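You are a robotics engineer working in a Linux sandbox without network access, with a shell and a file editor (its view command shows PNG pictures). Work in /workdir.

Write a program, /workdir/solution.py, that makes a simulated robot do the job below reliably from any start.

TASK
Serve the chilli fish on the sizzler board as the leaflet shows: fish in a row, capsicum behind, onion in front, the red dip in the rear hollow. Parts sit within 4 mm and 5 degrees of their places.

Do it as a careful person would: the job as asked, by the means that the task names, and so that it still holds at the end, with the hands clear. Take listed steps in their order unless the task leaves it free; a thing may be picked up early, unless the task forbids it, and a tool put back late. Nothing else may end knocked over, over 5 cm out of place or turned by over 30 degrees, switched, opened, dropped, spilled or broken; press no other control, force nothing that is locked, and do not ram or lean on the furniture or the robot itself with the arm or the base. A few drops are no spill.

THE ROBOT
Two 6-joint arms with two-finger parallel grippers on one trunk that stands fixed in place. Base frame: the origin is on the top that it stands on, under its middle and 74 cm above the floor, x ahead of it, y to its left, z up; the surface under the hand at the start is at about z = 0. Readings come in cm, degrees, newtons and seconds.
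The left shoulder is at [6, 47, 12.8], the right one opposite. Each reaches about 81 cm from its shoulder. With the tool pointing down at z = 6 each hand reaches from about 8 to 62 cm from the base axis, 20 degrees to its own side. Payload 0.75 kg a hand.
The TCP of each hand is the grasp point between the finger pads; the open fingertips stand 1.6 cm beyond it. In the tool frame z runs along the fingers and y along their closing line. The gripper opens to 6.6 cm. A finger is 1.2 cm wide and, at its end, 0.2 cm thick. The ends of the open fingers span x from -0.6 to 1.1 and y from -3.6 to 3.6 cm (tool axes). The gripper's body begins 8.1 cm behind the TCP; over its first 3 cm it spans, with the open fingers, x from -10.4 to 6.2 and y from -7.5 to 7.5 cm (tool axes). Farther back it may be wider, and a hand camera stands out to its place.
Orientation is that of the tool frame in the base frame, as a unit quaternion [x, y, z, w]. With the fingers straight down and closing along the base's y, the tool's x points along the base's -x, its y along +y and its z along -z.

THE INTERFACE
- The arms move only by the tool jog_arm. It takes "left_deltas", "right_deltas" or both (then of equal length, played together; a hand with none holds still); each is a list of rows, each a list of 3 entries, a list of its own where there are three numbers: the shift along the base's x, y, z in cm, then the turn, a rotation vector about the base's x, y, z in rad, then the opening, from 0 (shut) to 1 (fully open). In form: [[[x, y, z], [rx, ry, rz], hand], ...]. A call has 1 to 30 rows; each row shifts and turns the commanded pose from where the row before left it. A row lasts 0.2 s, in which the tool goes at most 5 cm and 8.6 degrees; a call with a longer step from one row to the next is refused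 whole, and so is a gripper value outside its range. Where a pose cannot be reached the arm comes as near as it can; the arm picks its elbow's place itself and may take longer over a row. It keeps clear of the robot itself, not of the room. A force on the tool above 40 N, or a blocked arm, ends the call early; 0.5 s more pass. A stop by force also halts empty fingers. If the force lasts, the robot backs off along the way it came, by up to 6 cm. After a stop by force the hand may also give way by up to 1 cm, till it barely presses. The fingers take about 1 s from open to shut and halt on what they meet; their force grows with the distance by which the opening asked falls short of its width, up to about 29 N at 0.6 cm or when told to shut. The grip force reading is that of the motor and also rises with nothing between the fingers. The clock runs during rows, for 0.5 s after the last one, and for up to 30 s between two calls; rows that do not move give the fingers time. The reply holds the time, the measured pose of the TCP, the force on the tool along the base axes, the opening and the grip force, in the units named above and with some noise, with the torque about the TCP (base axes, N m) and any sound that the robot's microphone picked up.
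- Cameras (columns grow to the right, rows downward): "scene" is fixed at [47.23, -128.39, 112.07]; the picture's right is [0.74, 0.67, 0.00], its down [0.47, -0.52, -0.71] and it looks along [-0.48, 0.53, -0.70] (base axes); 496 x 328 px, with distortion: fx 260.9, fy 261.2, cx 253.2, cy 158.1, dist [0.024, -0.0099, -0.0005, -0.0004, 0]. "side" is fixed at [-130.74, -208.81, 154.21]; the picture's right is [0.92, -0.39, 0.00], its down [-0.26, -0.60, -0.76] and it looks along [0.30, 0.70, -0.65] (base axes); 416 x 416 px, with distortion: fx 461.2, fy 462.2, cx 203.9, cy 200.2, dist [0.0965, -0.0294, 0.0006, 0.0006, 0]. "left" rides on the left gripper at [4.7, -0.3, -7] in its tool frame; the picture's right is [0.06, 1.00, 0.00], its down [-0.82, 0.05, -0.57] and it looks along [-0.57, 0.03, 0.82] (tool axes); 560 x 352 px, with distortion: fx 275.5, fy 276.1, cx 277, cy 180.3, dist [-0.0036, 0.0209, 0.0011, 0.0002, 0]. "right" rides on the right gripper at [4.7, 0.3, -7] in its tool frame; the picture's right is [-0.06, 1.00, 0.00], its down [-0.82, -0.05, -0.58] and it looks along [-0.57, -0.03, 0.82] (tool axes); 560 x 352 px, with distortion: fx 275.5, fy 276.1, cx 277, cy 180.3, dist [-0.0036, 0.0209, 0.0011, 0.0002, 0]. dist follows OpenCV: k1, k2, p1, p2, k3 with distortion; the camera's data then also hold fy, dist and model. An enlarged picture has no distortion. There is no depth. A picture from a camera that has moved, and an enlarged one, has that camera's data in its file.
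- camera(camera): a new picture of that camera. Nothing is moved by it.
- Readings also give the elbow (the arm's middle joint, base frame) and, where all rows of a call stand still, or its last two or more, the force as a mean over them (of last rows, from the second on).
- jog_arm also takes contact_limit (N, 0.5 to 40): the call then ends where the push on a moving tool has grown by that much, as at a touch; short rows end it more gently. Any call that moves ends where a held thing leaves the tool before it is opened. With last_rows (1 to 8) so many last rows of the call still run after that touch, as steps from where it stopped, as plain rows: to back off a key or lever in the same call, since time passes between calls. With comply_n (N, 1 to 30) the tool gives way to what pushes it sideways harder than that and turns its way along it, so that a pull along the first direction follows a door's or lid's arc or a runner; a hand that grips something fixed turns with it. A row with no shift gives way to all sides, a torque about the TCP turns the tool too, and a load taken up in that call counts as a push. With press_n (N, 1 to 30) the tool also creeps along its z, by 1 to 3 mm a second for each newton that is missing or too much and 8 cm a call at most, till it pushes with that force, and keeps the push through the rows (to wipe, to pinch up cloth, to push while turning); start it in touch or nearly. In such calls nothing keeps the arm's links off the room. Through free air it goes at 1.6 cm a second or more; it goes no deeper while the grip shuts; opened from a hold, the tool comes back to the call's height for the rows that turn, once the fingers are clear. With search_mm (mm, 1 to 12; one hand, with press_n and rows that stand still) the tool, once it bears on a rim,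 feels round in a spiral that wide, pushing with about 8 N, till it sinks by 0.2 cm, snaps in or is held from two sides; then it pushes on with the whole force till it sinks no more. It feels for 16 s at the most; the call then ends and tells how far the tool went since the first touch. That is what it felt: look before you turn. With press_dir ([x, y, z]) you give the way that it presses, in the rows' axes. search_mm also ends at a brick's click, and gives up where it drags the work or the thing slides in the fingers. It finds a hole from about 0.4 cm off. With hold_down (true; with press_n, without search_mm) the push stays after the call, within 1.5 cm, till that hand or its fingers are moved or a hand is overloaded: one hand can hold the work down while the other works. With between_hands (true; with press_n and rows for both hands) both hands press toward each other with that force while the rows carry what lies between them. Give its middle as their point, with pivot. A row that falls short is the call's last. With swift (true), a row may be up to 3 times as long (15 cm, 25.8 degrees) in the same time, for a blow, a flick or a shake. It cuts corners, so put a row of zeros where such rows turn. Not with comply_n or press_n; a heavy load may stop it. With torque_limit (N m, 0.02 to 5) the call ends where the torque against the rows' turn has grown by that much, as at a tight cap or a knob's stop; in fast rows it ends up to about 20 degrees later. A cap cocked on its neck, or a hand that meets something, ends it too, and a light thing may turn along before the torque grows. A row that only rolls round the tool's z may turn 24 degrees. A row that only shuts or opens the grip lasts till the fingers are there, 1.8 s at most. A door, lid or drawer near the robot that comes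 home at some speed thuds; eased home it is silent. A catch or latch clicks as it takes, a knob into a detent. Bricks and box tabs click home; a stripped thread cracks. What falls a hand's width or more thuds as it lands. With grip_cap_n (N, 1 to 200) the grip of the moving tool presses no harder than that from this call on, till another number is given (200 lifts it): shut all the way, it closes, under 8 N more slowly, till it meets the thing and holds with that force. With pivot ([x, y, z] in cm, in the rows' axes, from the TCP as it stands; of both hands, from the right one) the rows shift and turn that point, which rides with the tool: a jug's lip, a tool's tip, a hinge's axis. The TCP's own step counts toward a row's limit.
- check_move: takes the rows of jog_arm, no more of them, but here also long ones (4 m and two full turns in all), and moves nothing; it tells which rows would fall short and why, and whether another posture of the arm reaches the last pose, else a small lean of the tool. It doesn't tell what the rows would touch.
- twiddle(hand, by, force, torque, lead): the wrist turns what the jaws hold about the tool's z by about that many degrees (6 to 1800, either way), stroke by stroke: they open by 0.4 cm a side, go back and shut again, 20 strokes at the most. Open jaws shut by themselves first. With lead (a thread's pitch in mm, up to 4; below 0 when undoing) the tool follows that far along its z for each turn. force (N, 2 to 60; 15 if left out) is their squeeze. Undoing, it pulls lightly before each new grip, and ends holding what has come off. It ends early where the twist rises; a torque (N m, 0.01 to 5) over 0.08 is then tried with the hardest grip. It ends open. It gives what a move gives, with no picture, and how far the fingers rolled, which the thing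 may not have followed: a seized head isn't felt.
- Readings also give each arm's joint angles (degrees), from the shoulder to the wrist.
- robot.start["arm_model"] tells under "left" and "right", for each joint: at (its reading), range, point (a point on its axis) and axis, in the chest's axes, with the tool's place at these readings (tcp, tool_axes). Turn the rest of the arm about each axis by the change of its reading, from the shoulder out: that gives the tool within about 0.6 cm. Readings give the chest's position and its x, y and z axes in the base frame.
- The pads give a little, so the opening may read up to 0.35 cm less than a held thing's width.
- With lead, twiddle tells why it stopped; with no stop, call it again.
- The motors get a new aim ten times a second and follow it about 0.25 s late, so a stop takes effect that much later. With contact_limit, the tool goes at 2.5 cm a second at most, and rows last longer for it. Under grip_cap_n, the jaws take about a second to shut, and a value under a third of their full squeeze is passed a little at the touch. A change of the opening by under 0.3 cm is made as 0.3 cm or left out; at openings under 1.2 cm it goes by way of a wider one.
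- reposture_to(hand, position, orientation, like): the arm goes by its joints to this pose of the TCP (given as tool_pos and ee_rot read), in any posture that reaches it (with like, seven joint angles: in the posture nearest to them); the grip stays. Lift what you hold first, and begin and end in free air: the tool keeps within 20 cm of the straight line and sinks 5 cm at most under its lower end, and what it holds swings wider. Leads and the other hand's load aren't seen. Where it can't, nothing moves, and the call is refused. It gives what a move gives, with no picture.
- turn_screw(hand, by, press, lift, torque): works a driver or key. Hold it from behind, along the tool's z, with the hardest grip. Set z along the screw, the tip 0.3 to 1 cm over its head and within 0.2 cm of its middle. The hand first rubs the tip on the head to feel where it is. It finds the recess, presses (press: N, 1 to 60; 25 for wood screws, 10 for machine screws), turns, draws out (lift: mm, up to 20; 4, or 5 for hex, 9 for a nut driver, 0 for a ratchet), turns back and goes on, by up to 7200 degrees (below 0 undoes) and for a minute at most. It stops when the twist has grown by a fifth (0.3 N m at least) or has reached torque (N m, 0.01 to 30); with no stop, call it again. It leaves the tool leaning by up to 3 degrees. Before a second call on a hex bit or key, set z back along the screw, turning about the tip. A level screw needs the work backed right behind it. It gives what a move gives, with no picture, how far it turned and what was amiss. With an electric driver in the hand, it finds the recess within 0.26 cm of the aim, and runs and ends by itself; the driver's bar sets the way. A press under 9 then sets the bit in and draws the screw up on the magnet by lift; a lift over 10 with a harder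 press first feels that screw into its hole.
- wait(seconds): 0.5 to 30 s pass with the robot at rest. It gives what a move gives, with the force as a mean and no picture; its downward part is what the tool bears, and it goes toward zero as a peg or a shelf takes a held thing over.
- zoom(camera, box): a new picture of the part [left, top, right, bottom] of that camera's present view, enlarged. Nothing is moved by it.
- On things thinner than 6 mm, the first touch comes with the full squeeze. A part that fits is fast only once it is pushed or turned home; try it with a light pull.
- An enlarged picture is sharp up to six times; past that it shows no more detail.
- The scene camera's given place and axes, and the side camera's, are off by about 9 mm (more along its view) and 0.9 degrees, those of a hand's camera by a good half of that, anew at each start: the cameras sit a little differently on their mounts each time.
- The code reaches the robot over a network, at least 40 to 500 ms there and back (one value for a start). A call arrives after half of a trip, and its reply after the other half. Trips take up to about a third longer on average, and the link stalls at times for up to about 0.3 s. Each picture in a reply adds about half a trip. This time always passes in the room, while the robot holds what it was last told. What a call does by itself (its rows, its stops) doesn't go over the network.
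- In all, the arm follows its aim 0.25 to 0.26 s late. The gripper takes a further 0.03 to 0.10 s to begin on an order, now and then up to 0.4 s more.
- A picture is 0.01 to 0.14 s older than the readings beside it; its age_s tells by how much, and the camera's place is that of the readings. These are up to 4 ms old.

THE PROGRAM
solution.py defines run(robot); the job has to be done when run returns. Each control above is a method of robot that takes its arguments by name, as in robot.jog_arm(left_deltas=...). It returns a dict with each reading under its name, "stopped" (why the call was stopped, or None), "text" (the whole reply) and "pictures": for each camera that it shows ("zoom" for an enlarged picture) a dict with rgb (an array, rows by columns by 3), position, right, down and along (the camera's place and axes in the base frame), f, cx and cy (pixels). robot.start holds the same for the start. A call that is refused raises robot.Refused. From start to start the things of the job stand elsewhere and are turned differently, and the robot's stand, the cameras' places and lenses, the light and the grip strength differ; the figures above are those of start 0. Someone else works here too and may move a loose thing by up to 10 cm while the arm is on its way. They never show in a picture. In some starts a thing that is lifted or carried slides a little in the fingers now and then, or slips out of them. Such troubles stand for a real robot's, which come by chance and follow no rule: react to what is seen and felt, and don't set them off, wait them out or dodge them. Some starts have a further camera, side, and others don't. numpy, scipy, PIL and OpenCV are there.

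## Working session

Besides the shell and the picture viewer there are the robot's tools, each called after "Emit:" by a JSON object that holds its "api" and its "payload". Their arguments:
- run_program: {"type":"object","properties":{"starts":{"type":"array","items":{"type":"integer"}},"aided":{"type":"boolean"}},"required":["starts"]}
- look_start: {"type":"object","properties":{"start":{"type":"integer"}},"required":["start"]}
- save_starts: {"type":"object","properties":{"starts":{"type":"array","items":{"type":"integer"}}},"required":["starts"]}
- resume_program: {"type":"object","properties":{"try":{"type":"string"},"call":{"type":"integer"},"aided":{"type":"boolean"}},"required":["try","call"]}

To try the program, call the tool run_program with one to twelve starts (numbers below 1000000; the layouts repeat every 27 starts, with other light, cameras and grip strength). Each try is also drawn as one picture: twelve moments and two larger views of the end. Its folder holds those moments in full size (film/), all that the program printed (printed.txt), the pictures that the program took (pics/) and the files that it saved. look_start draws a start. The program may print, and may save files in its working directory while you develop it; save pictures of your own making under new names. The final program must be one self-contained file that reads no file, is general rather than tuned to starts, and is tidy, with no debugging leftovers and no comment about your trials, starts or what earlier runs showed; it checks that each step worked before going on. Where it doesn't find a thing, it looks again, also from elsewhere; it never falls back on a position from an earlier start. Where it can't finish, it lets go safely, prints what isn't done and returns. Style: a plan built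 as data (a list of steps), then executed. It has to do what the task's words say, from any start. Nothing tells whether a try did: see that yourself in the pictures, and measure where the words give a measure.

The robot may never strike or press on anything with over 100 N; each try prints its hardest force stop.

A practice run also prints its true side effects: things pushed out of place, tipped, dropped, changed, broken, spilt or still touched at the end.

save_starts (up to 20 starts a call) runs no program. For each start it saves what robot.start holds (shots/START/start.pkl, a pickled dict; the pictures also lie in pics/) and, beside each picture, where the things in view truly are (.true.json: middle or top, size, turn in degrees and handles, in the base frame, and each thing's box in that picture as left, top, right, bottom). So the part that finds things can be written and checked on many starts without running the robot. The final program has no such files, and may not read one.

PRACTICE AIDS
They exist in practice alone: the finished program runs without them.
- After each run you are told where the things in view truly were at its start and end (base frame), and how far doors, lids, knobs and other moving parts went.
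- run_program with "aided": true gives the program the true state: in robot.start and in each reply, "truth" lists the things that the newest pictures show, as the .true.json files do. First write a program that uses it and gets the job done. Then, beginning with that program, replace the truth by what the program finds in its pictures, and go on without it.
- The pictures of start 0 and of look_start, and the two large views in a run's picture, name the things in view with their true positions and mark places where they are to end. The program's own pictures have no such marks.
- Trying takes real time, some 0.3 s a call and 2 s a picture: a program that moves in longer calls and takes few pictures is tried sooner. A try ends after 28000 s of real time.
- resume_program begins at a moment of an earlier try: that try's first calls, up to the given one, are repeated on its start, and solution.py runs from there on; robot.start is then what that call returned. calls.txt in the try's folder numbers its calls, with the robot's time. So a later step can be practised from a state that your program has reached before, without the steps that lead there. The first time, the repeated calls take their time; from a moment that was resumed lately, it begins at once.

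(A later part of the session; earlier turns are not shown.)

```bash
cd /workdir; cat > tab.py <<'E'
import json,glob,pickle,sys
for s in range(27):
    th={}
    seen=[]
    for f in sorted(glob.glob(f'shots/{s}/pics/*.true.json')):
        for t in json.load(open(f))['things']:
            k=(t['name'],tuple(t['centre']))
            th[k]=t
    d=pickle.load(open(f'shots/{s}/start.pkl','rb'))
    print('START',s,list(d['pictures']),d['left_tool_pos'],d['right_tool_pos'],d['chest position'])
    print('   ',' | '.join(f"{k[0].split()[-1] if 'dip' not in k[0] else k[0].split()[-2]}:{t['centre'][0]},{t['centre'][1]},{t['centre'][2]} y{t['yaw']:.0f}" for k,t in th.items()))
    if s<0: 
        pass
    print('   ',{k[0]:tuple(t['size']) for k,t in th.items()} if s in(0,1,2) else '')
E
python3 tab.py
```

```text
START 0 ['scene', 'right', 'left', 'side'] [32.75, 13.53, 21.44] [33.07, -12.64, 21.42] [-0.03, -0.01, 12.81]
    board:36.5,14.7,1.0 y-90 | dish:37.8,53.8,1.4 y4 | piece:26.7,-15.5,1.6 y-8 | piece:27.1,-21.9,1.6 y17 | piece:28.7,-31.3,1.6 y150 | piece:34.0,-15.4,1.6 y12 | piece:34.4,-21.9,1.6 y-3 | chunk:41.9,-12.5,1.3 y125 | chunk:41.8,-24.9,1.3 y-178 | chunk:47.1,-14.3,1.3 y-73 | chunk:48.8,-22.2,1.3 y69 | chilli:48.3,42.9,2.1 y-86 | soy:39.3,42.4,2.1 y-86 | half:30.1,41.8,1.5 y-86 | spoon:42.3,-29.8,1.1 y-178 | tray:37.5,-22.2,0.7 y-88
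    {'wooden sizzler board': (36.6, 22.0, 2.0), 'black sizzler dish': (26.6, 14.5, 2.0), 'glazed chilli fish piece': (4.6, 3.1, 2.4), 'capsicum chunk': (3.8, 2.5, 1.7), 'red onion chunk': (3.8, 2.5, 1.7), 'glass of chilli dip': (5.6, 5.6, 3.4), 'glass of soy dip': (5.6, 5.6, 3.4), 'lime half': (4.0, 4.0, 2.1), 'black handled serving spoon': (18.8, 3.8, 1.4), 'white food tray': (24.0, 30.0, 1.3)}
START 1 ['scene', 'right', 'left', 'side'] [34.58, 7.71, 21.32] [41.99, -30.06, 21.53] [0.0, -0.0, 12.8]
    board:33.7,3.3,1.0 y-92 | dish:38.5,41.8,1.4 y0 | piece:28.0,-24.4,1.6 y-10 | piece:28.2,-30.8,1.6 y15 | piece:28.0,-37.4,1.6 y-20 | piece:35.3,-24.6,1.6 y10 | piece:35.5,-31.1,1.6 y-5 | chunk:43.3,-34.2,1.3 y178 | chunk:49.3,-33.6,1.3 y43 | chunk:49.8,-22.0,1.3 y-57 | chunk:47.1,-28.7,1.3 y-179 | chilli:48.3,30.3,2.1 y-90 | soy:39.3,30.3,2.1 y-90 | half:30.0,30.3,1.5 y-90 | spoon:43.1,-39.4,1.1 y-180 | tray:38.5,-31.6,0.7 y-90
    {'wooden sizzler board': (36.6, 22.0, 2.0), 'black sizzler dish': (26.6, 14.5, 2.0), 'glazed chilli fish piece': (4.6, 3.1, 2.4), 'capsicum chunk': (3.8, 2.5, 1.7), 'red onion chunk': (3.8, 2.5, 1.7), 'glass of chilli dip': (5.6, 5.6, 3.4), 'glass of soy dip': (5.6, 5.6, 3.4), 'lime half': (4.0, 4.0, 2.1), 'black handled serving spoon': (18.8, 3.8, 1.4), 'white food tray': (24.0, 30.0, 1.3)}
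START 2 ['scene', 'right', 'left', 'side'] [34.35, 8.76, 21.39] [35.62, -21.91, 24.01] [-0.01, -0.01, 12.8]
    board:35.5,7.4,1.0 y-93 | dish:39.2,48.6,1.4 y-3 | piece:27.9,-22.9,1.6 y-8 | piece:28.3,-29.3,1.6 y17 | piece:28.3,-35.9,1.6 y-18 | piece:35.2,-22.9,1.6 y12 | piece:35.6,-29.4,1.6 y-3 | chunk:41.9,-22.2,1.3 y-73 | chunk:42.1,-28.7,1.3 y-98 | chunk:47.2,-25.6,1.3 y-106 | chunk:49.2,-30.6,1.3 y2 | chilli:48.3,36.6,2.1 y-93 | soy:39.3,37.1,2.1 y-93 | spoon:43.3,-37.5,1.1 y-178 | tray:38.6,-29.8,0.7 y-88 | leaflet:64.1,8.2,13.3 y-91
    {'wooden sizzler board': (36.6, 22.0, 2.0), 'black sizzler dish': (26.6, 14.5, 2.0), 'glazed chilli fish piece': (4.6, 3.1, 2.4), 'capsicum chunk': (3.8, 2.5, 1.7), 'red onion chunk': (3.8, 2.5, 1.7), 'glass of chilli dip': (5.6, 5.6, 3.4), 'glass of soy dip': (5.6, 5.6, 3.4), 'black handled serving spoon': (18.8, 3.8, 1.4), 'white food tray': (24.0, 30.0, 1.3), 'sizzler leaflet': (42.0, 19.3, 26.5)}
START 3 ['scene', 'right', 'left', 'side'] [34.2, 9.25, 25.34] [32.6, -13.83, 21.48] [-0.01, 0.01, 12.81]
    board:36.2,8.1,1.0 y-89 | dish:37.4,48.6,1.4 y-4 | piece:27.0,-18.3,1.6 y-10 | piece:27.2,-24.7,1.6 y15 | piece:27.0,-31.3,1.6 y-20 | piece:34.3,-16.8,1.6 y33 | piece:34.5,-25.0,1.6 y-5 | chunk:41.0,-18.0,1.3 y-75 | chunk:42.3,-27.2,1.3 y-147 | chunk:50.0,-17.6,1.3 y-81 | chunk:48.8,-25.0,1.3 y90 | chilli:46.4,36.5,2.1 y-94 | soy:37.4,37.1,2.1 y-94 | half:28.2,37.7,1.5 y-94 | spoon:42.0,-33.3,1.1 y180 | tray:37.5,-25.5,0.7 y-90
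    
START 4 ['scene', 'right', 'left', 'side'] [35.15, 4.43, 21.26] [36.57, -26.87, 25.55] [-0.0, -0.01, 12.79]
    board:36.3,2.2,1.0 y-87 | dish:36.6,42.7,1.4 y-2 | piece:40.9,-29.2,1.6 y-176 | piece:27.8,-32.3,1.6 y18 | piece:29.2,-41.8,1.6 y1 | piece:34.4,-22.6,1.6 y-167 | piece:26.8,-23.9,1.6 y86 | chunk:41.7,-23.4,1.3 y-171 | chunk:41.9,-34.4,1.3 y75 | chunk:47.7,-24.5,1.3 y-72 | chunk:47.0,-29.8,1.3 y174 | chilli:46.0,30.8,2.1 y-92 | soy:37.0,31.1,2.1 y-92 | half:27.7,31.5,1.5 y-92 | spoon:43.0,-40.1,1.1 y-177 | tray:38.1,-32.6,0.7 y-87
    
START 5 ['scene', 'right', 'left', 'side'] [34.24, 9.13, 21.33] [32.35, -14.41, 25.25] [0.0, 0.0, 12.8]
    board:36.1,8.1,1.0 y-87 | dish:38.2,49.4,1.4 y-10 | piece:28.4,-21.1,1.6 y-11 | piece:28.5,-27.5,1.6 y14 | piece:28.2,-34.1,1.6 y-21 | piece:35.7,-21.4,1.6 y9 | piece:35.8,-27.9,1.6 y-6 | chunk:42.4,-21.0,1.3 y-76 | chunk:42.3,-27.5,1.3 y-101 | chunk:48.9,-21.1,1.3 y-76 | chunk:48.8,-27.6,1.3 y-101 | chilli:45.9,36.5,2.1 y-100 | soy:37.1,38.0,2.1 y-100 | half:27.9,39.6,1.5 y-100 | spoon:43.2,-36.3,1.1 y179 | tray:38.8,-28.5,0.7 y-91
    
START 6 ['scene', 'right', 'left', 'side'] [29.01, -0.28, 21.36] [37.73, -33.09, 28.73] [0.02, 0.02, 12.82]
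    board:31.6,-1.9,1.0 y-94 | dish:33.0,36.9,1.4 y1 | piece:22.9,-30.6,1.6 y-9 | piece:23.2,-37.0,1.6 y16 | piece:23.2,-43.6,1.6 y-19 | piece:30.2,-30.6,1.6 y11 | piece:30.5,-37.1,1.6 y-4 | chunk:36.9,-30.0,1.3 y-74 | chunk:38.2,-36.5,1.3 y-168 | chunk:42.8,-29.3,1.3 y-122 | chunk:43.5,-36.3,1.3 y-99 | chilli:42.9,25.5,2.1 y-89 | soy:33.9,25.4,2.1 y-89 | half:24.6,25.3,1.5 y-89 | spoon:38.2,-45.3,1.1 y-179 | tray:33.6,-37.6,0.7 y-89
    
START 7 ['scene', 'right', 'left', 'side'] [35.23, 3.78, 21.23] [40.13, -39.2, 25.62] [-0.01, 0.01, 12.82]
    board:35.9,-1.6,1.0 y-92 | dish:36.6,36.8,1.4 y1 | piece:27.1,-26.0,1.6 y-50 | piece:27.2,-34.7,1.6 y15 | piece:27.3,-44.6,1.6 y166 | piece:34.3,-28.5,1.6 y10 | piece:33.5,-37.6,1.6 y83 | chunk:40.7,-31.2,1.3 y8 | chunk:42.7,-49.1,0.9 y-116 | chunk:49.4,-31.1,1.3 y59 | chunk:49.7,-38.2,1.3 y-15 | chilli:46.6,25.5,2.1 y-89 | soy:37.6,25.3,2.1 y-89 | spoon:42.0,-43.3,1.1 y-180 | tray:37.5,-35.5,0.7 y-90 | leaflet:64.1,1.1,13.3 y-91
    
START 8 ['scene', 'right', 'left', 'side'] [29.01, 0.65, 21.25] [34.58, -41.05, 27.33] [-0.0, -0.01, 12.81]
    board:30.1,-2.9,1.0 y-92 | dish:33.6,38.7,1.4 y-10 | piece:22.0,-28.3,1.6 y-10 | piece:22.2,-34.7,1.6 y15 | piece:22.0,-41.3,1.6 y-20 | piece:29.3,-28.5,1.6 y10 | piece:29.5,-35.0,1.6 y-5 | chunk:42.9,-35.5,1.3 y78 | chunk:33.5,-49.2,0.9 y-109 | chunk:35.3,-25.4,1.3 y-151 | chunk:36.9,-35.2,1.3 y178 | chilli:41.2,25.6,2.1 y-100 | soy:32.4,27.2,2.1 y-100 | half:23.2,28.8,1.5 y-100 | spoon:37.0,-43.3,1.1 y-180 | tray:32.5,-35.5,0.7 y-90
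    
START 9 ['scene', 'right', 'left', 'side'] [35.27, 3.53, 21.32] [37.65, -24.14, 21.5] [0.0, 0.0, 12.8]
    board:35.2,3.7,1.0 y-85 | dish:38.6,45.0,1.4 y-11 | piece:38.8,-37.2,1.6 y37 | piece:27.2,-29.7,1.6 y15 | piece:27.8,-21.0,1.6 y15 | piece:34.3,-23.5,1.6 y10 | piece:34.5,-30.0,1.6 y-5 | chunk:42.3,-21.2,1.3 y125 | chunk:42.4,-29.9,1.3 y134 | chunk:47.5,-29.5,1.3 y-100 | chilli:46.1,31.8,2.1 y-101 | soy:37.2,33.5,2.1 y-101 | half:28.1,35.3,1.5 y-101 | spoon:47.7,-43.7,0.7 y179 | tray:37.5,-30.5,0.7 y-90 | leaflet:62.2,4.0,13.3 y-90
    
START 10 ['scene', 'right', 'left', 'side'] [32.78, 13.52, 21.53] [34.33, -8.65, 21.33] [0.01, 0.01, 12.79]
    board:34.1,13.7,1.0 y-85 | dish:38.6,52.3,1.4 y0 | piece:26.5,-12.7,1.6 y-11 | piece:26.6,-19.1,1.6 y14 | piece:26.2,-25.7,1.6 y-21 | piece:33.8,-13.0,1.6 y9 | piece:33.8,-21.7,1.6 y-97 | chunk:40.5,-12.6,1.3 y-76 | chunk:40.6,-21.8,1.3 y-125 | chunk:47.0,-12.8,1.3 y-76 | chunk:47.3,-21.2,1.3 y-126 | chilli:48.3,40.8,2.1 y-90 | soy:39.3,40.8,2.1 y-90 | half:30.0,40.9,1.5 y-90 | spoon:41.2,-28.0,1.1 y179 | tray:36.9,-20.1,0.7 y-91
    
START 11 ['scene', 'right', 'left', 'side'] [33.84, 10.59, 21.39] [30.54, -18.01, 27.78] [0.01, -0.01, 12.81]
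    board:35.4,7.9,1.0 y-96 | dish:36.5,48.3,1.4 y7 | piece:31.4,-17.1,1.6 y-167 | piece:27.2,-24.7,1.6 y15 | piece:27.0,-31.3,1.6 y-20 | piece:38.7,-16.4,1.6 y127 | piece:34.7,-26.6,1.6 y94 | chunk:45.0,-39.1,0.9 y-163 | chunk:41.0,-24.5,1.3 y-100 | chunk:47.5,-18.0,1.3 y-75 | chunk:47.5,-24.5,1.3 y-100 | chilli:47.7,38.2,2.1 y-83 | soy:38.8,37.0,2.1 y-83 | half:29.5,35.9,1.5 y-83 | spoon:42.0,-33.3,1.1 y-180 | tray:37.5,-25.5,0.7 y-90
    
START 12 ['scene', 'right', 'left', 'side'] [33.18, 12.55, 24.67] [29.77, -19.31, 28.3] [-0.0, -0.0, 12.79]
    board:35.8,9.0,1.0 y-87 | dish:39.7,49.1,1.4 y-4 | piece:26.7,-19.4,1.6 y-11 | piece:26.8,-25.8,1.6 y14 | piece:26.8,-36.1,1.6 y143 | piece:33.9,-19.7,1.6 y9 | piece:34.1,-26.2,1.6 y-6 | chunk:40.7,-19.3,1.3 y-76 | chunk:40.6,-25.8,1.3 y-101 | chunk:49.7,-19.4,1.3 y-9 | chunk:46.5,-29.1,1.3 y54 | chilli:48.6,36.9,2.1 y-94 | soy:39.6,37.6,2.1 y-94 | half:30.4,38.2,1.5 y-94 | spoon:41.5,-34.6,1.1 y179 | tray:37.1,-26.7,0.7 y-91
    
START 13 ['scene', 'right', 'left', 'side'] [29.04, 0.33, 21.27] [26.82, -23.16, 32.84] [-0.01, 0.0, 12.8]
    board:30.8,-2.3,1.0 y-84 | dish:32.6,38.3,1.4 y-9 | piece:22.0,-28.3,1.6 y-10 | piece:22.2,-34.7,1.6 y15 | piece:22.0,-41.3,1.6 y-20 | piece:29.3,-26.8,1.6 y-101 | piece:29.5,-35.0,1.6 y-5 | chunk:36.4,-26.6,1.3 y-138 | chunk:35.5,-37.8,1.3 y141 | chunk:42.5,-28.0,1.3 y-75 | chunk:42.2,-37.2,1.3 y-86 | chilli:40.6,25.4,2.1 y-99 | soy:31.7,26.8,2.1 y-99 | half:22.5,28.2,1.5 y-99 | spoon:37.0,-43.3,1.1 y-180 | leaflet:58.5,-2.0,13.3 y-90
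    
START 14 ['scene', 'right', 'left', 'side'] [33.47, 11.53, 23.55] [31.96, -15.37, 25.37] [0.01, -0.0, 12.78]
    board:35.5,8.8,1.0 y-88 | dish:37.5,45.1,1.4 y0 | piece:27.2,-20.4,1.6 y-7 | piece:27.7,-26.8,1.6 y18 | piece:27.9,-33.4,1.6 y-17 | piece:34.5,-20.3,1.6 y13 | piece:35.0,-26.7,1.6 y-2 | chunk:41.0,-20.6,1.3 y-85 | chunk:41.5,-25.9,1.3 y-97 | chunk:49.7,-19.6,1.3 y-113 | chunk:48.0,-25.6,1.3 y-97 | chilli:47.3,33.6,2.1 y-90 | soy:38.3,33.6,2.1 y-90 | half:29.0,33.6,1.5 y-90 | spoon:42.9,-34.7,1.1 y-177 | tray:38.1,-27.1,0.7 y-87
    
START 15 ['scene', 'right', 'left', 'side'] [33.33, 11.96, 21.35] [33.2, -12.34, 21.45] [0.01, -0.0, 12.79]
    board:35.6,13.5,1.0 y-91 | dish:38.2,54.9,1.4 y-3 | piece:27.2,-16.0,1.6 y-12 | piece:27.2,-22.4,1.6 y13 | piece:26.9,-29.0,1.6 y-22 | piece:34.5,-16.4,1.6 y8 | piece:35.6,-22.2,1.6 y-106 | chunk:40.2,-13.5,1.3 y-108 | chunk:41.0,-22.6,1.3 y-102 | chunk:47.7,-16.3,1.3 y-77 | chunk:47.5,-22.8,1.3 y-102 | chilli:47.4,42.9,2.1 y-93 | soy:38.4,43.4,2.1 y-93 | half:29.1,43.8,1.5 y-93 | spoon:41.8,-31.4,1.1 y178 | tray:37.5,-23.5,0.7 y-92
    
START 16 ['scene', 'right', 'left', 'side'] [35.26, 3.53, 21.19] [41.02, -31.11, 21.52] [0.0, 0.0, 12.79]
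    board:33.8,3.0,1.0 y-97 | dish:37.5,40.1,1.4 y0 | piece:26.7,-21.3,1.6 y93 | piece:26.5,-28.9,1.6 y20 | piece:27.0,-36.3,1.6 y-20 | piece:38.9,-21.4,1.6 y-52 | piece:34.5,-30.0,1.6 y-5 | chunk:46.6,-20.8,1.3 y121 | chunk:41.0,-29.5,1.3 y-100 | chunk:46.1,-28.6,1.3 y107 | chunk:45.8,-44.1,0.9 y-22 | chilli:47.3,28.6,2.1 y-90 | soy:38.3,28.6,2.1 y-90 | half:29.0,28.6,1.5 y-90 | spoon:42.0,-38.3,1.1 y-180 | tray:37.5,-30.5,0.7 y-90
    
START 17 ['scene', 'right', 'left', 'side'] [34.32, 8.77, 21.33] [31.42, -16.34, 26.54] [0.01, 0.01, 12.8]
    board:35.3,8.0,1.0 y-82 | dish:37.2,48.5,1.4 y6 | piece:27.5,-20.8,1.6 y-7 | piece:28.0,-27.2,1.6 y18 | piece:28.5,-36.5,1.6 y-72 | piece:34.3,-18.7,1.6 y114 | piece:35.4,-27.1,1.6 y-2 | chunk:41.4,-17.1,1.3 y-1 | chunk:41.8,-26.3,1.3 y-97 | chunk:47.4,-17.5,1.3 y-74 | chunk:48.3,-26.0,1.3 y-97 | chilli:48.2,38.2,2.1 y-84 | soy:39.3,37.1,2.1 y-84 | half:30.0,36.1,1.5 y-84 | spoon:43.3,-35.0,1.1 y-177 | tray:38.4,-27.5,0.7 y-87
    
START 18 ['scene', 'right', 'left', 'side'] [34.86, 6.4, 21.31] [28.79, -20.61, 29.93] [0.01, 0.0, 12.78]
    board:35.0,7.4,1.0 y-88 | dish:38.0,47.3,1.4 y0 | piece:27.0,-18.3,1.6 y-10 | piece:36.7,-39.1,1.2 y-178 | piece:30.3,-39.2,1.2 y-168 | piece:34.3,-18.5,1.6 y10 | piece:34.5,-25.0,1.6 y-5 | chunk:42.9,-27.1,1.3 y12 | chunk:26.3,-33.0,1.3 y-86 | chunk:47.5,-18.0,1.3 y-75 | chunk:49.6,-27.5,1.3 y10 | chilli:47.9,35.8,2.1 y-90 | soy:38.9,35.8,2.1 y-90 | spoon:42.0,-33.3,1.1 y-180 | leaflet:63.5,8.0,13.3 y-90 | tray:37.5,-25.5,0.7 y-90
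    
START 19 ['scene', 'right', 'left', 'side'] [34.65, 7.48, 21.32] [38.03, -26.84, 21.51] [-0.01, -0.0, 12.8]
    board:34.8,3.5,1.0 y-88 | dish:37.5,40.1,1.4 y0 | piece:26.8,-20.6,1.6 y-54 | piece:41.5,-22.9,1.6 y-63 | piece:26.9,-35.4,1.6 y-19 | piece:49.8,-29.7,1.6 y107 | piece:33.8,-30.4,1.6 y-31 | chunk:36.2,-44.2,0.9 y0 | chunk:48.1,-20.6,1.3 y41 | chunk:40.3,-29.5,1.3 y-168 | chilli:47.3,28.6,2.1 y-90 | soy:38.3,28.6,2.1 y-90 | half:29.0,28.6,1.5 y-90 | spoon:42.0,-37.2,1.1 y-179 | tray:37.4,-29.5,0.7 y-89 | leaflet:64.1,3.7,13.3 y-91
    
START 20 ['scene', 'right', 'left', 'side'] [28.99, 0.55, 21.27] [33.14, -30.57, 25.72] [-0.02, 0.0, 12.79]
    board:29.3,-0.5,1.0 y-91 | dish:32.0,35.8,1.4 y2 | piece:22.3,-32.4,1.6 y-12 | piece:22.2,-38.8,1.6 y13 | piece:21.8,-45.3,1.6 y-22 | piece:29.7,-34.0,1.6 y-170 | piece:29.5,-39.4,1.6 y-7 | chunk:36.3,-32.6,1.3 y-77 | chunk:36.0,-39.1,1.3 y-102 | chunk:43.3,-31.6,1.3 y-160 | chunk:43.4,-41.2,1.3 y-74 | chilli:42.2,24.6,2.1 y-88 | soy:33.2,24.3,2.1 y-88 | half:23.9,24.0,1.5 y-88 | spoon:36.7,-48.0,1.1 y178 | tray:32.5,-40.0,0.7 y-92
    
START 21 ['scene', 'right', 'left', 'side'] [35.13, 4.91, 21.41] [38.81, -30.99, 21.67] [0.0, 0.01, 12.79]
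    board:38.3,3.0,1.0 y-88 | dish:36.6,42.4,1.4 y-1 | piece:27.0,-23.3,1.6 y-10 | piece:32.5,-30.2,1.6 y-37 | piece:28.5,-38.8,1.6 y71 | piece:34.3,-23.5,1.6 y10 | piece:48.7,-30.4,1.6 y52 | chunk:42.5,-25.4,1.3 y-39 | chunk:39.7,-31.7,1.3 y97 | chunk:49.7,-21.2,1.3 y153 | chunk:43.3,-44.1,0.9 y-135 | chilli:46.2,30.8,2.1 y-91 | soy:37.2,30.9,2.1 y-91 | half:27.9,31.0,1.5 y-91 | spoon:42.0,-38.3,1.1 y-180 | tray:37.5,-30.5,0.7 y-90
    
START 22 ['scene', 'right', 'left', 'side'] [33.74, 10.86, 21.39] [37.63, -18.24, 21.51] [0.01, 0.0, 12.8]
    board:34.3,8.1,1.0 y-92 | dish:37.5,45.1,1.4 y0 | piece:26.5,-21.8,1.6 y-11 | piece:26.5,-28.2,1.6 y14 | piece:27.3,-36.3,1.6 y-37 | piece:33.8,-22.2,1.6 y9 | piece:33.8,-28.7,1.6 y-6 | chunk:40.5,-21.8,1.3 y-76 | chunk:41.5,-30.0,1.3 y140 | chunk:47.0,-22.0,1.3 y-76 | chunk:46.8,-28.5,1.3 y-101 | chilli:47.3,33.6,2.1 y-90 | soy:38.3,33.6,2.1 y-90 | half:29.0,33.6,1.5 y-90 | spoon:41.2,-37.1,1.1 y179 | tray:36.8,-29.3,0.7 y-91
    
START 23 ['scene', 'right', 'left', 'side'] [34.98, 5.66, 21.25] [30.57, -17.88, 24.71] [-0.0, -0.01, 12.8]
    board:35.0,3.7,1.0 y-95 | dish:38.2,42.6,1.4 y2 | piece:27.0,-23.3,1.6 y-10 | piece:27.2,-29.7,1.6 y15 | piece:26.9,-40.0,1.6 y-174 | piece:34.5,-22.8,1.6 y126 | piece:36.9,-29.6,1.6 y156 | chunk:41.0,-23.0,1.3 y-75 | chunk:49.2,-33.1,1.3 y82 | chunk:49.8,-21.0,1.3 y158 | chunk:46.4,-26.9,1.3 y-94 | chilli:48.3,31.4,2.1 y-88 | soy:39.3,31.1,2.1 y-88 | half:30.0,30.8,1.5 y-88 | spoon:42.0,-38.3,1.1 y-180 | tray:37.5,-30.5,0.7 y-90
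    
START 24 ['scene', 'right', 'left', 'side'] [33.6, 11.13, 21.32] [32.61, -13.75, 24.35] [0.0, -0.01, 12.79]
    board:33.9,12.8,1.0 y-92 | dish:37.5,50.1,1.4 y0 | piece:27.0,-13.3,1.6 y-10 | piece:27.2,-19.7,1.6 y15 | piece:27.0,-26.3,1.6 y-20 | piece:33.9,-16.1,1.6 y-116 | piece:32.6,-34.4,1.2 y-36 | chunk:41.0,-13.0,1.3 y-75 | chunk:41.0,-19.5,1.3 y-100 | chunk:47.5,-13.0,1.3 y-75 | chunk:47.5,-19.5,1.3 y-100 | chilli:47.3,38.6,2.1 y-90 | soy:38.3,38.6,2.1 y-90 | half:29.0,38.6,1.5 y-90 | spoon:42.0,-28.3,1.1 y-180 | tray:37.5,-20.5,0.7 y-90
    
START 25 ['scene', 'right', 'left', 'side'] [28.95, 20.44, 31.97] [33.96, -10.18, 21.41] [-0.01, -0.01, 12.79]
    board:35.7,17.0,1.0 y-88 | dish:37.3,54.8,1.4 y0 | piece:27.0,-8.3,1.6 y-10 | piece:27.2,-14.7,1.6 y15 | piece:27.4,-24.0,1.6 y-64 | piece:39.9,-9.3,1.6 y93 | piece:34.5,-15.0,1.6 y-5 | chunk:46.8,-7.5,1.3 y38 | chunk:46.6,-28.6,0.9 y-173 | chunk:41.2,-16.3,1.3 y51 | chunk:47.5,-14.5,1.3 y-100 | chilli:47.0,43.3,2.1 y-90 | soy:38.0,43.3,2.1 y-90 | half:28.7,43.4,1.5 y-90 | spoon:42.0,-23.3,1.1 y-180 | tray:37.5,-15.5,0.7 y-90
    
START 26 ['scene', 'right', 'left', 'side'] [32.38, 14.56, 27.03] [31.9, -15.3, 21.52] [0.01, -0.0, 12.8]
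    board:36.2,13.8,1.0 y-88 | dish:37.6,52.1,1.4 y-4 | piece:27.1,-17.0,1.6 y-4 | piece:28.0,-23.3,1.6 y21 | piece:29.4,-31.2,1.6 y-97 | piece:33.6,-14.9,1.6 y-106 | piece:35.3,-22.8,1.6 y1 | chunk:41.0,-15.1,1.3 y-69 | chunk:41.7,-21.6,1.3 y-94 | chunk:47.4,-14.4,1.3 y-69 | chunk:48.1,-20.9,1.3 y-94 | chilli:46.5,39.8,2.1 y-94 | soy:37.5,40.5,2.1 y-94 | half:28.3,41.2,1.5 y-94 | spoon:44.6,-33.4,1.3 y161 | tray:38.3,-23.0,0.7 y-84
    
```

```bash
cd /workdir; mkdir -p dev; cat > dev/base0.py <<'E'
import numpy as np, pickle, cv2
from scipy.spatial.transform import Rotation as Rot
DOWN = Rot.from_quat([0,1,0,0])
def ori(yaw=0,pitch=0):
    return Rot.from_euler('z',yaw,degrees=True)*Rot.from_euler('y',-pitch,degrees=True)*DOWN
class A:
    def __init__(s,robot,h):
        s.r=robot;s.h=h;s.last=robot.start
        s.p=np.array(robot.start[h+'_tool_pos'],float);s.R=Rot.from_quat(robot.start[h+'_ee_rot']);s.g=1.0
    def go(s,p=None,R=None,g=None,step=3.0,hold=2,**kw):
        p=s.p if p is None else np.array(p,float);R=s.R if R is None else R
        g=s.g if g is None else g
        d=p-s.p;rv=(R*s.R.inv()).as_rotvec()
        n=int(max(1,np.ceil(np.linalg.norm(d)/step),np.ceil(np.degrees(np.linalg.norm(rv))/8)))
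        rows=[[list(d/n),list(rv/n),g] for i in range(n)]+[[[0,0,0],[0,0,0],g]]*hold
        while rows:
            o=s.r.jog_arm(**{s.h+'_deltas':rows[:30]},**kw);rows=rows[30:]
        s.p=p;s.R=R;s.g=g;s.last=o
        print(s.h,'cmd',np.round(p,2),'got',o[s.h+'_tool_pos'],np.round(np.degrees((Rot.from_quat(o[s.h+'_ee_rot'])*R.inv()).as_rotvec()),2),o[s.h+'_contact_force'],o['stopped'],list(o['pictures']))
        return o
E
cat dev/base0.py > solution.py; cat >> solution.py <<'E'
def run(robot):
    L=A(robot,'left');Rr=A(robot,'right')
    o=L.go([42,13,27],ori(0,42))
    print(o['text'])
    o=robot.camera(camera='left')
    print(o['text'])
    for box in ([60,0,280,140],[170,0,390,140],[280,0,500,140],[170,100,390,240]):
        o=robot.zoom(camera='left',box=box)
    print(o['text'], {k:(v if k!='rgb' else v.shape) for k,v in o['pictures']['zoom'].items()})
    L.go([36,14,26],ori(0,25));robot.camera(camera='left')
    L.go([38,48,26],ori(0,-15));robot.camera(camera='left')
    Rr.go([40,-22,22],ori(0,-15));robot.camera(camera='right')
E
```

```text
(no output)
```

Emit:
{"api": "run_program", "payload": {"starts": [0]}}

```text
start 0: the program ran to its end; ended at 10 s after 12 calls; force stops 0; side effects: none; picture: runs/004_start0/film.png
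truly, at the start (base frame, cm): wooden sizzler board middle [36.5, 14.7, 1.0], turned -90.0 degrees; black sizzler dish middle [37.8, 53.8, 1.4], turned 4.0 degrees; glazed chilli fish piece middle [26.7, -15.5, 1.6], turned -8.0 degrees; glazed chilli fish piece middle [27.1, -21.9, 1.6], turned 17.0 degrees; glazed chilli fish piece middle [28.7, -31.3, 1.6], turned 150.0 degrees; glazed chilli fish piece middle [34.0, -15.4, 1.6], turned 12.0 degrees; glazed chilli fish piece middle [34.4, -21.9, 1.6], turned -3.0 degrees; capsicum chunk middle [41.9, -12.5, 1.3], turned 125.0 degrees; capsicum chunk middle [41.8, -24.9, 1.3], turned -178.0 degrees; red onion chunk middle [47.1, -14.3, 1.3], turned -73.0 degrees; red onion chunk middle [48.8, -22.2, 1.3], turned 69.0 degrees; glass of chilli dip middle [48.3, 42.9, 2.1], turned -86.0 degrees; glass of soy dip middle [39.3, 42.4, 2.1], turned -86.0 degrees; lime half middle [30.1, 41.8, 1.5], turned -86.0 degrees; black handled serving spoon middle [42.3, -29.8, 1.1], turned -178.0 degrees; white food tray middle [37.5, -22.2, 0.7], turned -88.0 degrees
truly, at the end (base frame, cm): wooden sizzler board middle [36.5, 14.7, 1.0], turned -90.0 degrees; black sizzler dish middle [37.8, 53.8, 1.4], turned 4.0 degrees; glazed chilli fish piece middle [26.7, -15.5, 1.6], turned -8.0 degrees; glazed chilli fish piece middle [27.1, -21.9, 1.6], turned 17.0 degrees; glazed chilli fish piece middle [28.7, -31.3, 1.6], turned 150.0 degrees; glazed chilli fish piece middle [34.0, -15.4, 1.6], turned 12.0 degrees; glazed chilli fish piece middle [34.4, -21.9, 1.6], turned -3.0 degrees; capsicum chunk middle [41.9, -12.5, 1.3], turned 125.0 degrees; capsicum chunk middle [41.8, -24.9, 1.3], turned -178.0 degrees; red onion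 chunk middle [47.1, -14.3, 1.3], turned -73.0 degrees; red onion chunk middle [48.8, -22.2, 1.3], turned 69.0 degrees; glass of chilli dip middle [48.3, 42.9, 2.1], turned -86.0 degrees; glass of soy dip middle [39.3, 42.4, 2.1], turned -86.0 degrees; lime half middle [30.1, 41.8, 1.5], turned -86.0 degrees; black handled serving spoon middle [42.3, -29.8, 1.1], turned -178.0 degrees; white food tray middle [37.5, -22.2, 0.7], turned -88.0 degrees
left cmd [42. 13. 27.] got [42.29, 12.64, 25.63] [ 1.17  1.04 -0.17] [2.6, -3.5, 1.2] None []
t: 2.2
left_tool_pos: [42.29, 12.64, 25.63]
left_ee_rot: [0.005, 0.937, 0.009, 0.35]
left_contact_force: [2.6, -3.5, 1.2]
left_mean force: [2.64, -3.52, 1.21]
left_ft_torque: [0.07, 0.08, 0.05]
left_finger_gap: 6.61
left_finger_force: 0.0
left_joint angles: [56.2, 11.2, 0.0, 79.4, -36.3, 68.7, 62.7]
left_elbow: [12.5, 37.31, 41.11]
right_tool_pos: [33.05, -12.69, 21.46]
right_ee_rot: [-0.001, 1.0, -0.006, -0.004]
right_contact_force: [-1.6, -2.2, -1.7]
right_mean force: [-1.38, -1.97, -1.68]
right_ft_torque: [0.06, -0.02, -0.01]
right_finger_gap: 6.61
right_finger_force: 0.1
right_joint angles: [51.8, 16.1, 0.0, 71.1, 0.0, 93.7, 51.6]
right_elbow: [14.71, -35.99, 40.01]
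left joints allow a turn about the tool's z of: [230.0, -110.0]
chest position: [-0.03, -0.01, 12.81]
chest axes: [[1.0, 0.0, 0.0], [0.0, 1.0, 0.0], [0.0, 0.0, 1.0]]
taken
2.50 times; it has an f, cx and cy of its own {'position': array([34.17, 12.35, 27.85]), 'right': array([-0.0394,  0.9991, -0.0197]), 'down': array([0.24  , 0.0285, 0.9703]), 'along': array([ 0.97  ,  0.0335, -0.2408]), 'f': 690.1, 'cx': 272.5, 'cy': 200.8, 'age_s': 0.089, 'rgb': (350, 560, 3)}
left cmd [36. 14. 26.] got [36.16, 13.69, 24.72] [ 1.33  0.87 -0.17] [-0.3, 0.6, -2.2] None []
left cmd [38. 48. 26.] got [37.77, 48.02, 26.54] [-0.98 -0.18  0.48] [-2.2, -0.1, -2.4] None []
right cmd [ 40. -22.  22.] got [39.74, -22.11, 22.23] [ 0.42 -0.3  -0.29] [-4.1, -2.4, -2.0] None []
```

```bash
cd /workdir; ls -R runs/004_start0 | head -60; cat runs/004_start0/calls.txt | cut -c1-200
```

```text
runs/004_start0:
calls.txt
film
film.png
pics
printed.txt
solution.py

runs/004_start0/film:
00_0s.png
01_0s.png
02_0s.png
03_8s.png
04_8s.png
05_8s.png
06_8s.png
07_8s.png
08_8s.png
09_10s.png
10_10s.png
11_10s.png

runs/004_start0/pics:
000_left.json
000_left.png
000_right.json
000_right.png
000_scene.json
000_scene.png
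000_side.json
000_side.png
002_left.json
002_left.png
003_zoom.json
003_zoom.png
004_zoom.json
004_zoom.png
005_zoom.json
005_zoom.png
006_zoom.json
006_zoom.png
008_left.json
008_left.png
011_left.json
011_left.png
013_right.json
013_right.png
1 2.2 s jog_arm
2 2.3 s camera
3 2.4 s zoom
4 2.5 s zoom
5 2.7 s zoom
6 2.8 s zoom
7 4.4 s jog_arm
8 4.5 s camera
9 8.0 s jog_arm
10 8.0 s camera
11 9.9 s jog_arm
12 9.9 s camera
```

View /workdir/runs/004_start0/film.png

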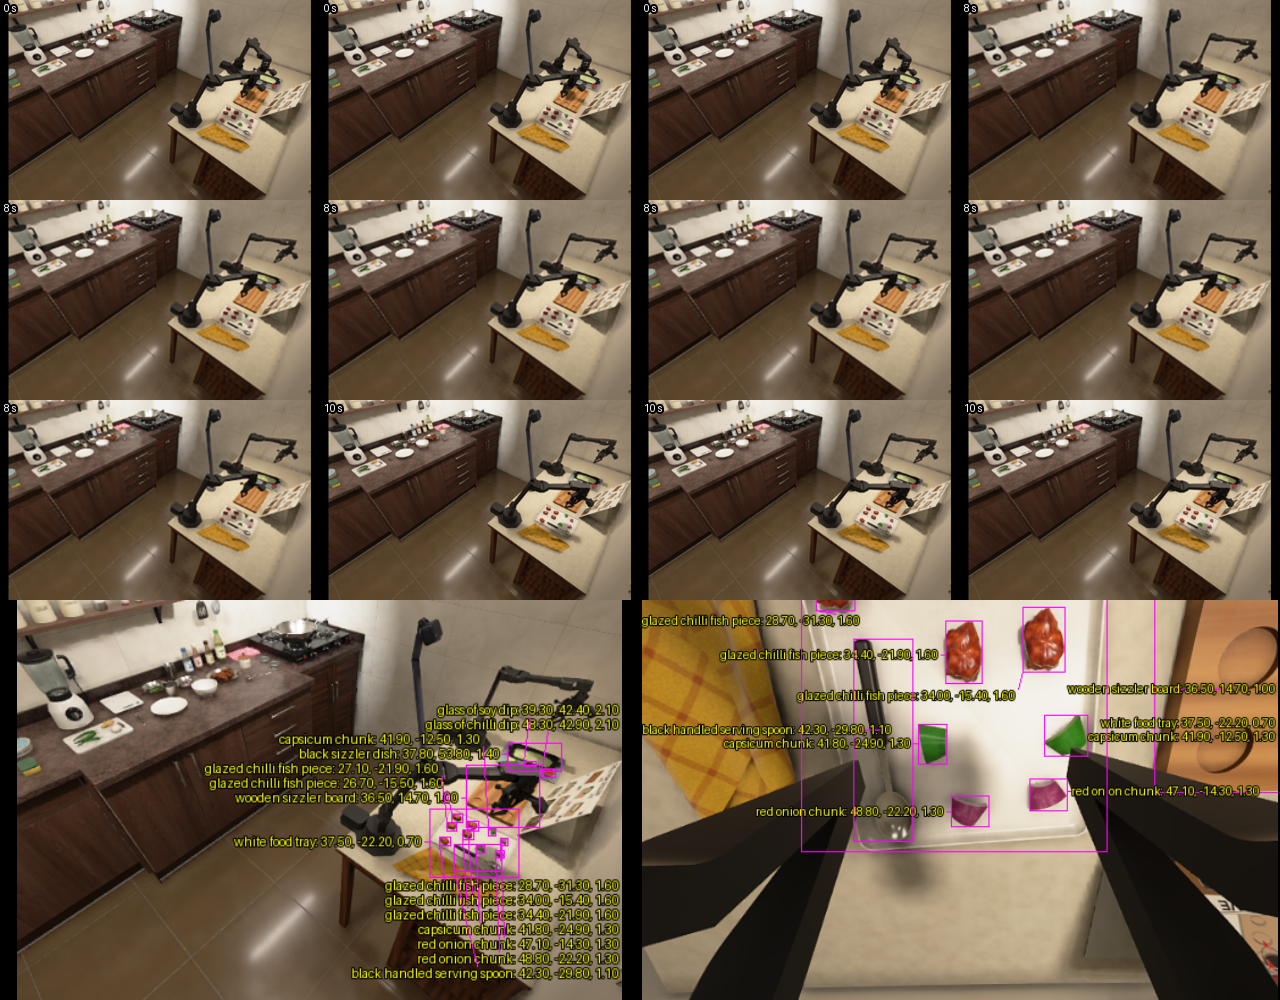

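```bash
cd /workdir; cat > dev/mont.py <<'E'
import sys,cv2,numpy as np
# mont.py out cols scale rot180 files...
out,cols,sc,rot=sys.argv[1],int(sys.argv[2]),float(sys.argv[3]),int(sys.argv[4])
ims=[]
for f in sys.argv[5:]:
    im=cv2.imread(f)
    if rot: im=im[::-1,::-1].copy()
    im=cv2.resize(im,None,fx=sc,fy=sc,interpolation=cv2.INTER_CUBIC if sc>1 else cv2.INTER_AREA)
    cv2.putText(im,f.split('/')[-1][:-4][:28],(3,12),0,0.4,(0,255,255),1)
    ims.append(im)
h=max(i.shape[0] for i in ims);w=max(i.shape[1] for i in ims)
rows=(len(ims)+cols-1)//cols
M=np.zeros((rows*h,cols*w,3),np.uint8)
for k,i in enumerate(ims):
    M[k//cols*h:k//cols*h+i.shape[0],k%cols*w:k%cols*w+i.shape[1]]=i
cv2.imwrite(out,M)
E
P=runs/004_start0/pics; python3 dev/mont.py pics/m.png 2 1.2 1 $P/002_left.png $P/008_left.png $P/003_zoom.png $P/005_zoom.png $P/011_left.png $P/013_right.png
```

```text
(no output)
```

View /workdir/pics/m.png

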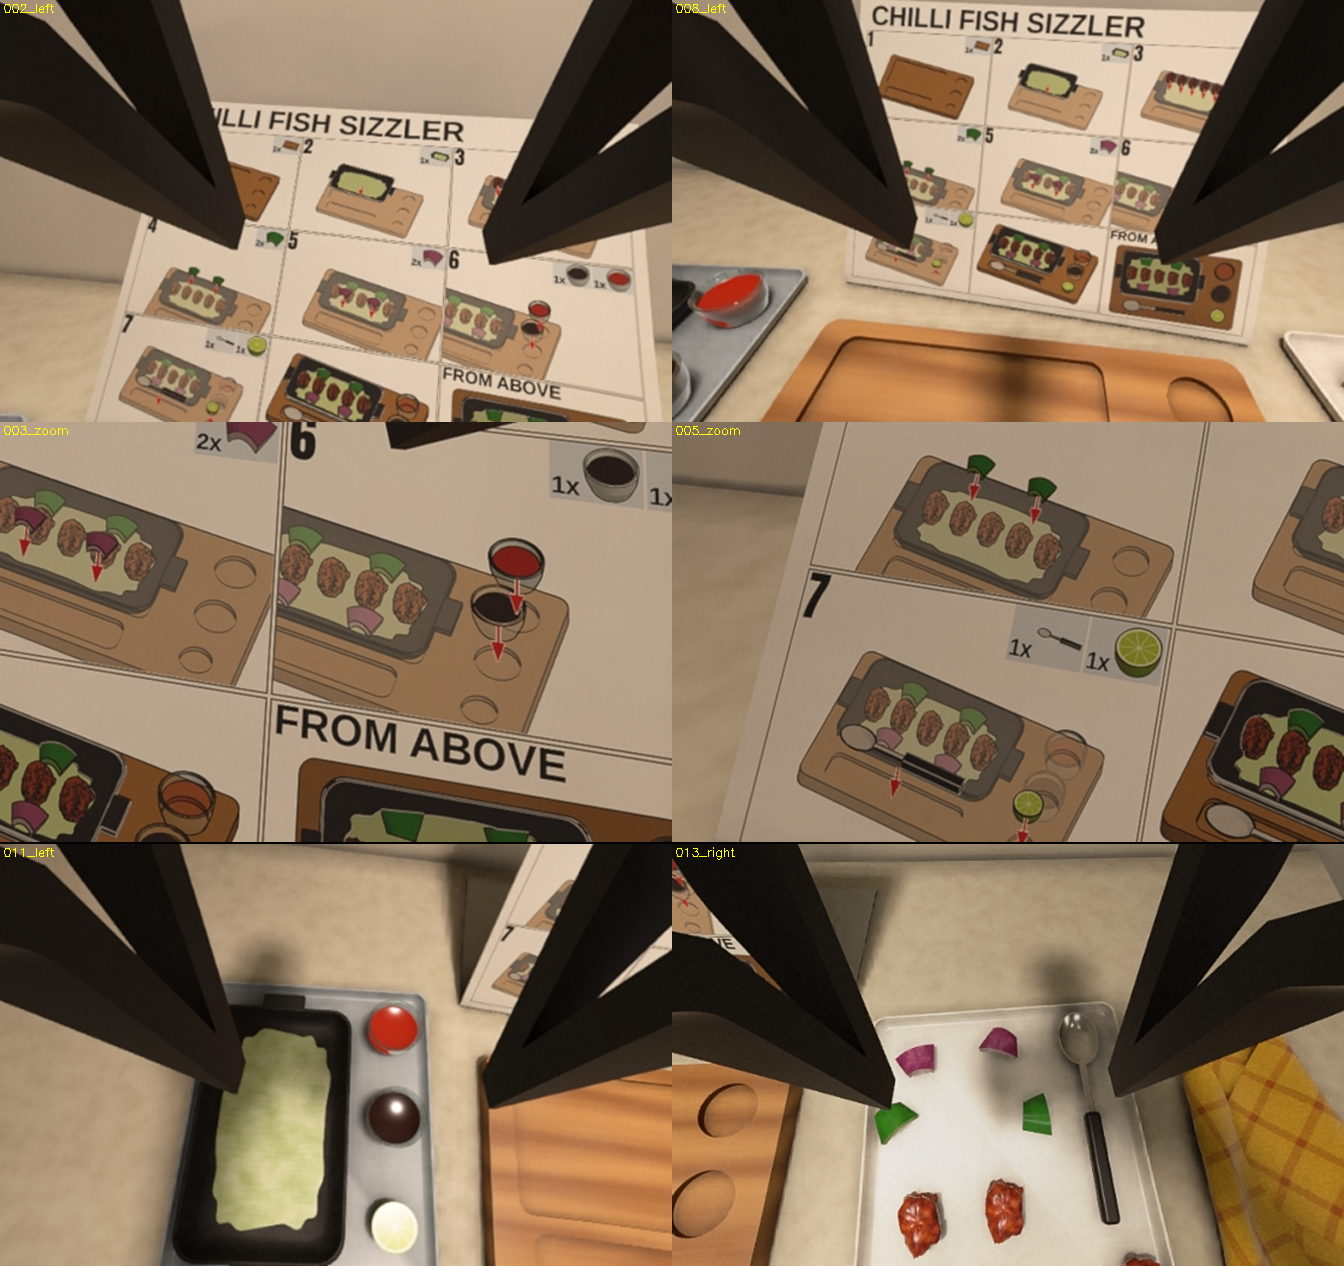

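```bash
cd /workdir; cat dev/base0.py > solution.py; cat >> solution.py <<'E'
def aim(cam,R):
    return np.array(cam)-R.apply([4.7,-0.3,-7])
def run(robot):
    L=A(robot,'left');Rr=A(robot,'right')
    Rr.go([30,-30,25])
    R=ori(0,22)*Rot.from_euler('z',0,degrees=True)
    n=np.array([-0.81,0,0.59]);up=np.array([0.59,0,0.81])
    c=np.array([64.1,14.3,13.3])
    for v in (-10.3,-1.2,8):
        for y in (-13.5,0,13.5):
            t=c+up*v+[0,y,0]
            L.go(aim(t+n*24,R)+[0,0,1.2],R)
            if v<-10 and y<0:
                robot.camera(camera='left')
            robot.zoom(camera='left',box=[180,105,380,240])
            if v<-10 and y<0:
                robot.zoom(camera='left',box=[205,125,305,215])
                robot.zoom(camera='left',box=[260,125,360,215])
E
```

```text
(no output)
```

Emit:
{"api": "run_program", "payload": {"starts": [0]}}

```text
start 0: the program ran to its end; ended at 23 s after 22 calls; force stops 0; side effects: none; picture: runs/005_start0/film.png
truly, at the start (base frame, cm): wooden sizzler board middle [36.5, 14.7, 1.0], turned -90.0 degrees; black sizzler dish middle [37.8, 53.8, 1.4], turned 4.0 degrees; glazed chilli fish piece middle [26.7, -15.5, 1.6], turned -8.0 degrees; glazed chilli fish piece middle [27.1, -21.9, 1.6], turned 17.0 degrees; glazed chilli fish piece middle [28.7, -31.3, 1.6], turned 150.0 degrees; glazed chilli fish piece middle [34.0, -15.4, 1.6], turned 12.0 degrees; glazed chilli fish piece middle [34.4, -21.9, 1.6], turned -3.0 degrees; capsicum chunk middle [41.9, -12.5, 1.3], turned 125.0 degrees; capsicum chunk middle [41.8, -24.9, 1.3], turned -178.0 degrees; red onion chunk middle [47.1, -14.3, 1.3], turned -73.0 degrees; red onion chunk middle [48.8, -22.2, 1.3],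 turned 69.0 degrees; glass of chilli dip middle [48.3, 42.9, 2.1], turned -86.0 degrees; glass of soy dip middle [39.3, 42.4, 2.1], turned -86.0 degrees; lime half middle [30.1, 41.8, 1.5], turned -86.0 degrees; black handled serving spoon middle [42.3, -29.8, 1.1], turned -178.0 degrees; white food tray middle [37.5, -22.2, 0.7], turned -88.0 degrees
truly, at the end (base frame, cm): wooden sizzler board middle [36.5, 14.7, 1.0], turned -90.0 degrees; black sizzler dish middle [37.8, 53.8, 1.4], turned 4.0 degrees; glazed chilli fish piece middle [26.7, -15.5, 1.6], turned -8.0 degrees; glazed chilli fish piece middle [27.1, -21.9, 1.6], turned 17.0 degrees; glazed chilli fish piece middle [28.7, -31.3, 1.6], turned 150.0 degrees; glazed chilli fish piece middle [34.0, -15.4, 1.6], turned 12.0 degrees; glazed chilli fish piece middle [34.4, -21.9, 1.6], turned -3.0 degrees; capsicum chunk middle [41.9, -12.5, 1.3], turned 125.0 degrees; capsicum chunk middle [41.8, -24.9, 1.3], turned -178.0 degrees; red onion chunk middle [47.1, -14.3, 1.3], turned -73.0 degrees; red onion chunk middle [48.8, -22.2, 1.3], turned 69.0 degrees; glass of chilli dip middle [48.3, 42.9, 2.1], turned -86.0 degrees; glass of soy dip middle [39.3, 42.4, 2.1], turned -86.0 degrees; lime half middle [30.1, 41.8, 1.5], turned -86.0 degrees; black handled serving spoon middle [42.3, -29.8, 1.1], turned -178.0 degrees; white food tray middle [37.5, -22.2, 0.7], turned -88.0 degrees
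right cmd [ 30. -30.  25.] got [30.34, -29.91, 24.85] [0.11 0.46 0.11] [2.3, 2.7, 2.0] None []
left cmd [45.56  1.1  15.59] got [45.59, 1.05, 15.52] [ 0.04  0.1  -0.22] [-2.9, 4.0, -2.5] None []
left cmd [45.56 14.6  15.59] got [45.37, 14.46, 14.2] [ 1.21  1.38 -0.23] [2.8, -3.6, 0.7] None []
left cmd [45.56 28.1  15.59] got [45.36, 28.08, 14.75] [ 0.52  1.38 -0.25] [2.7, -2.8, 0.8] None []
left cmd [50.93  1.1  22.96] got [49.86, 6.73, 21.42] [-0.45 -0.01 -0.09] [-1.9, 0.5, -0.8] None []
left cmd [50.93 14.6  22.96] got [49.87, 19.88, 20.11] [ 0.38  1.38 -0.16] [2.9, -3.7, 2.1] None []
left cmd [50.93 28.1  22.96] got [49.92, 33.41, 20.33] [-0.32  1.49 -0.18] [3.9, -0.5, 1.6] None []
left cmd [56.36  1.1  30.41] got [53.4, 14.82, 26.75] [-0.79  0.1  -0.15] [-2.0, 2.6, -0.4] None []
left cmd [56.36 14.6  30.41] got [53.8, 28.15, 25.16] [ 0.07  1.85 -0.34] [4.8, -2.6, 1.0] None []
left cmd [56.36 28.1  30.41] got [53.93, 41.64, 25.49] [-0.63  1.83 -0.36] [5.4, -0.1, 0.9] None []
```

```bash
cd /workdir; P=runs/005_start0/pics; ls $P | grep png | tr '\n' ' '; python3 dev/mont.py pics/m.png 2 1.25 1 $(ls $P/*zoom.png | head -6)
```

```text
000_left.png 000_right.png 000_scene.png 000_side.png 003_left.png 004_zoom.png 005_zoom.png 007_zoom.png 009_zoom.png 011_zoom.png 014_zoom.png 016_zoom.png 018_zoom.png 021_zoom.png 023_zoom.png 025_zoom.png 
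```

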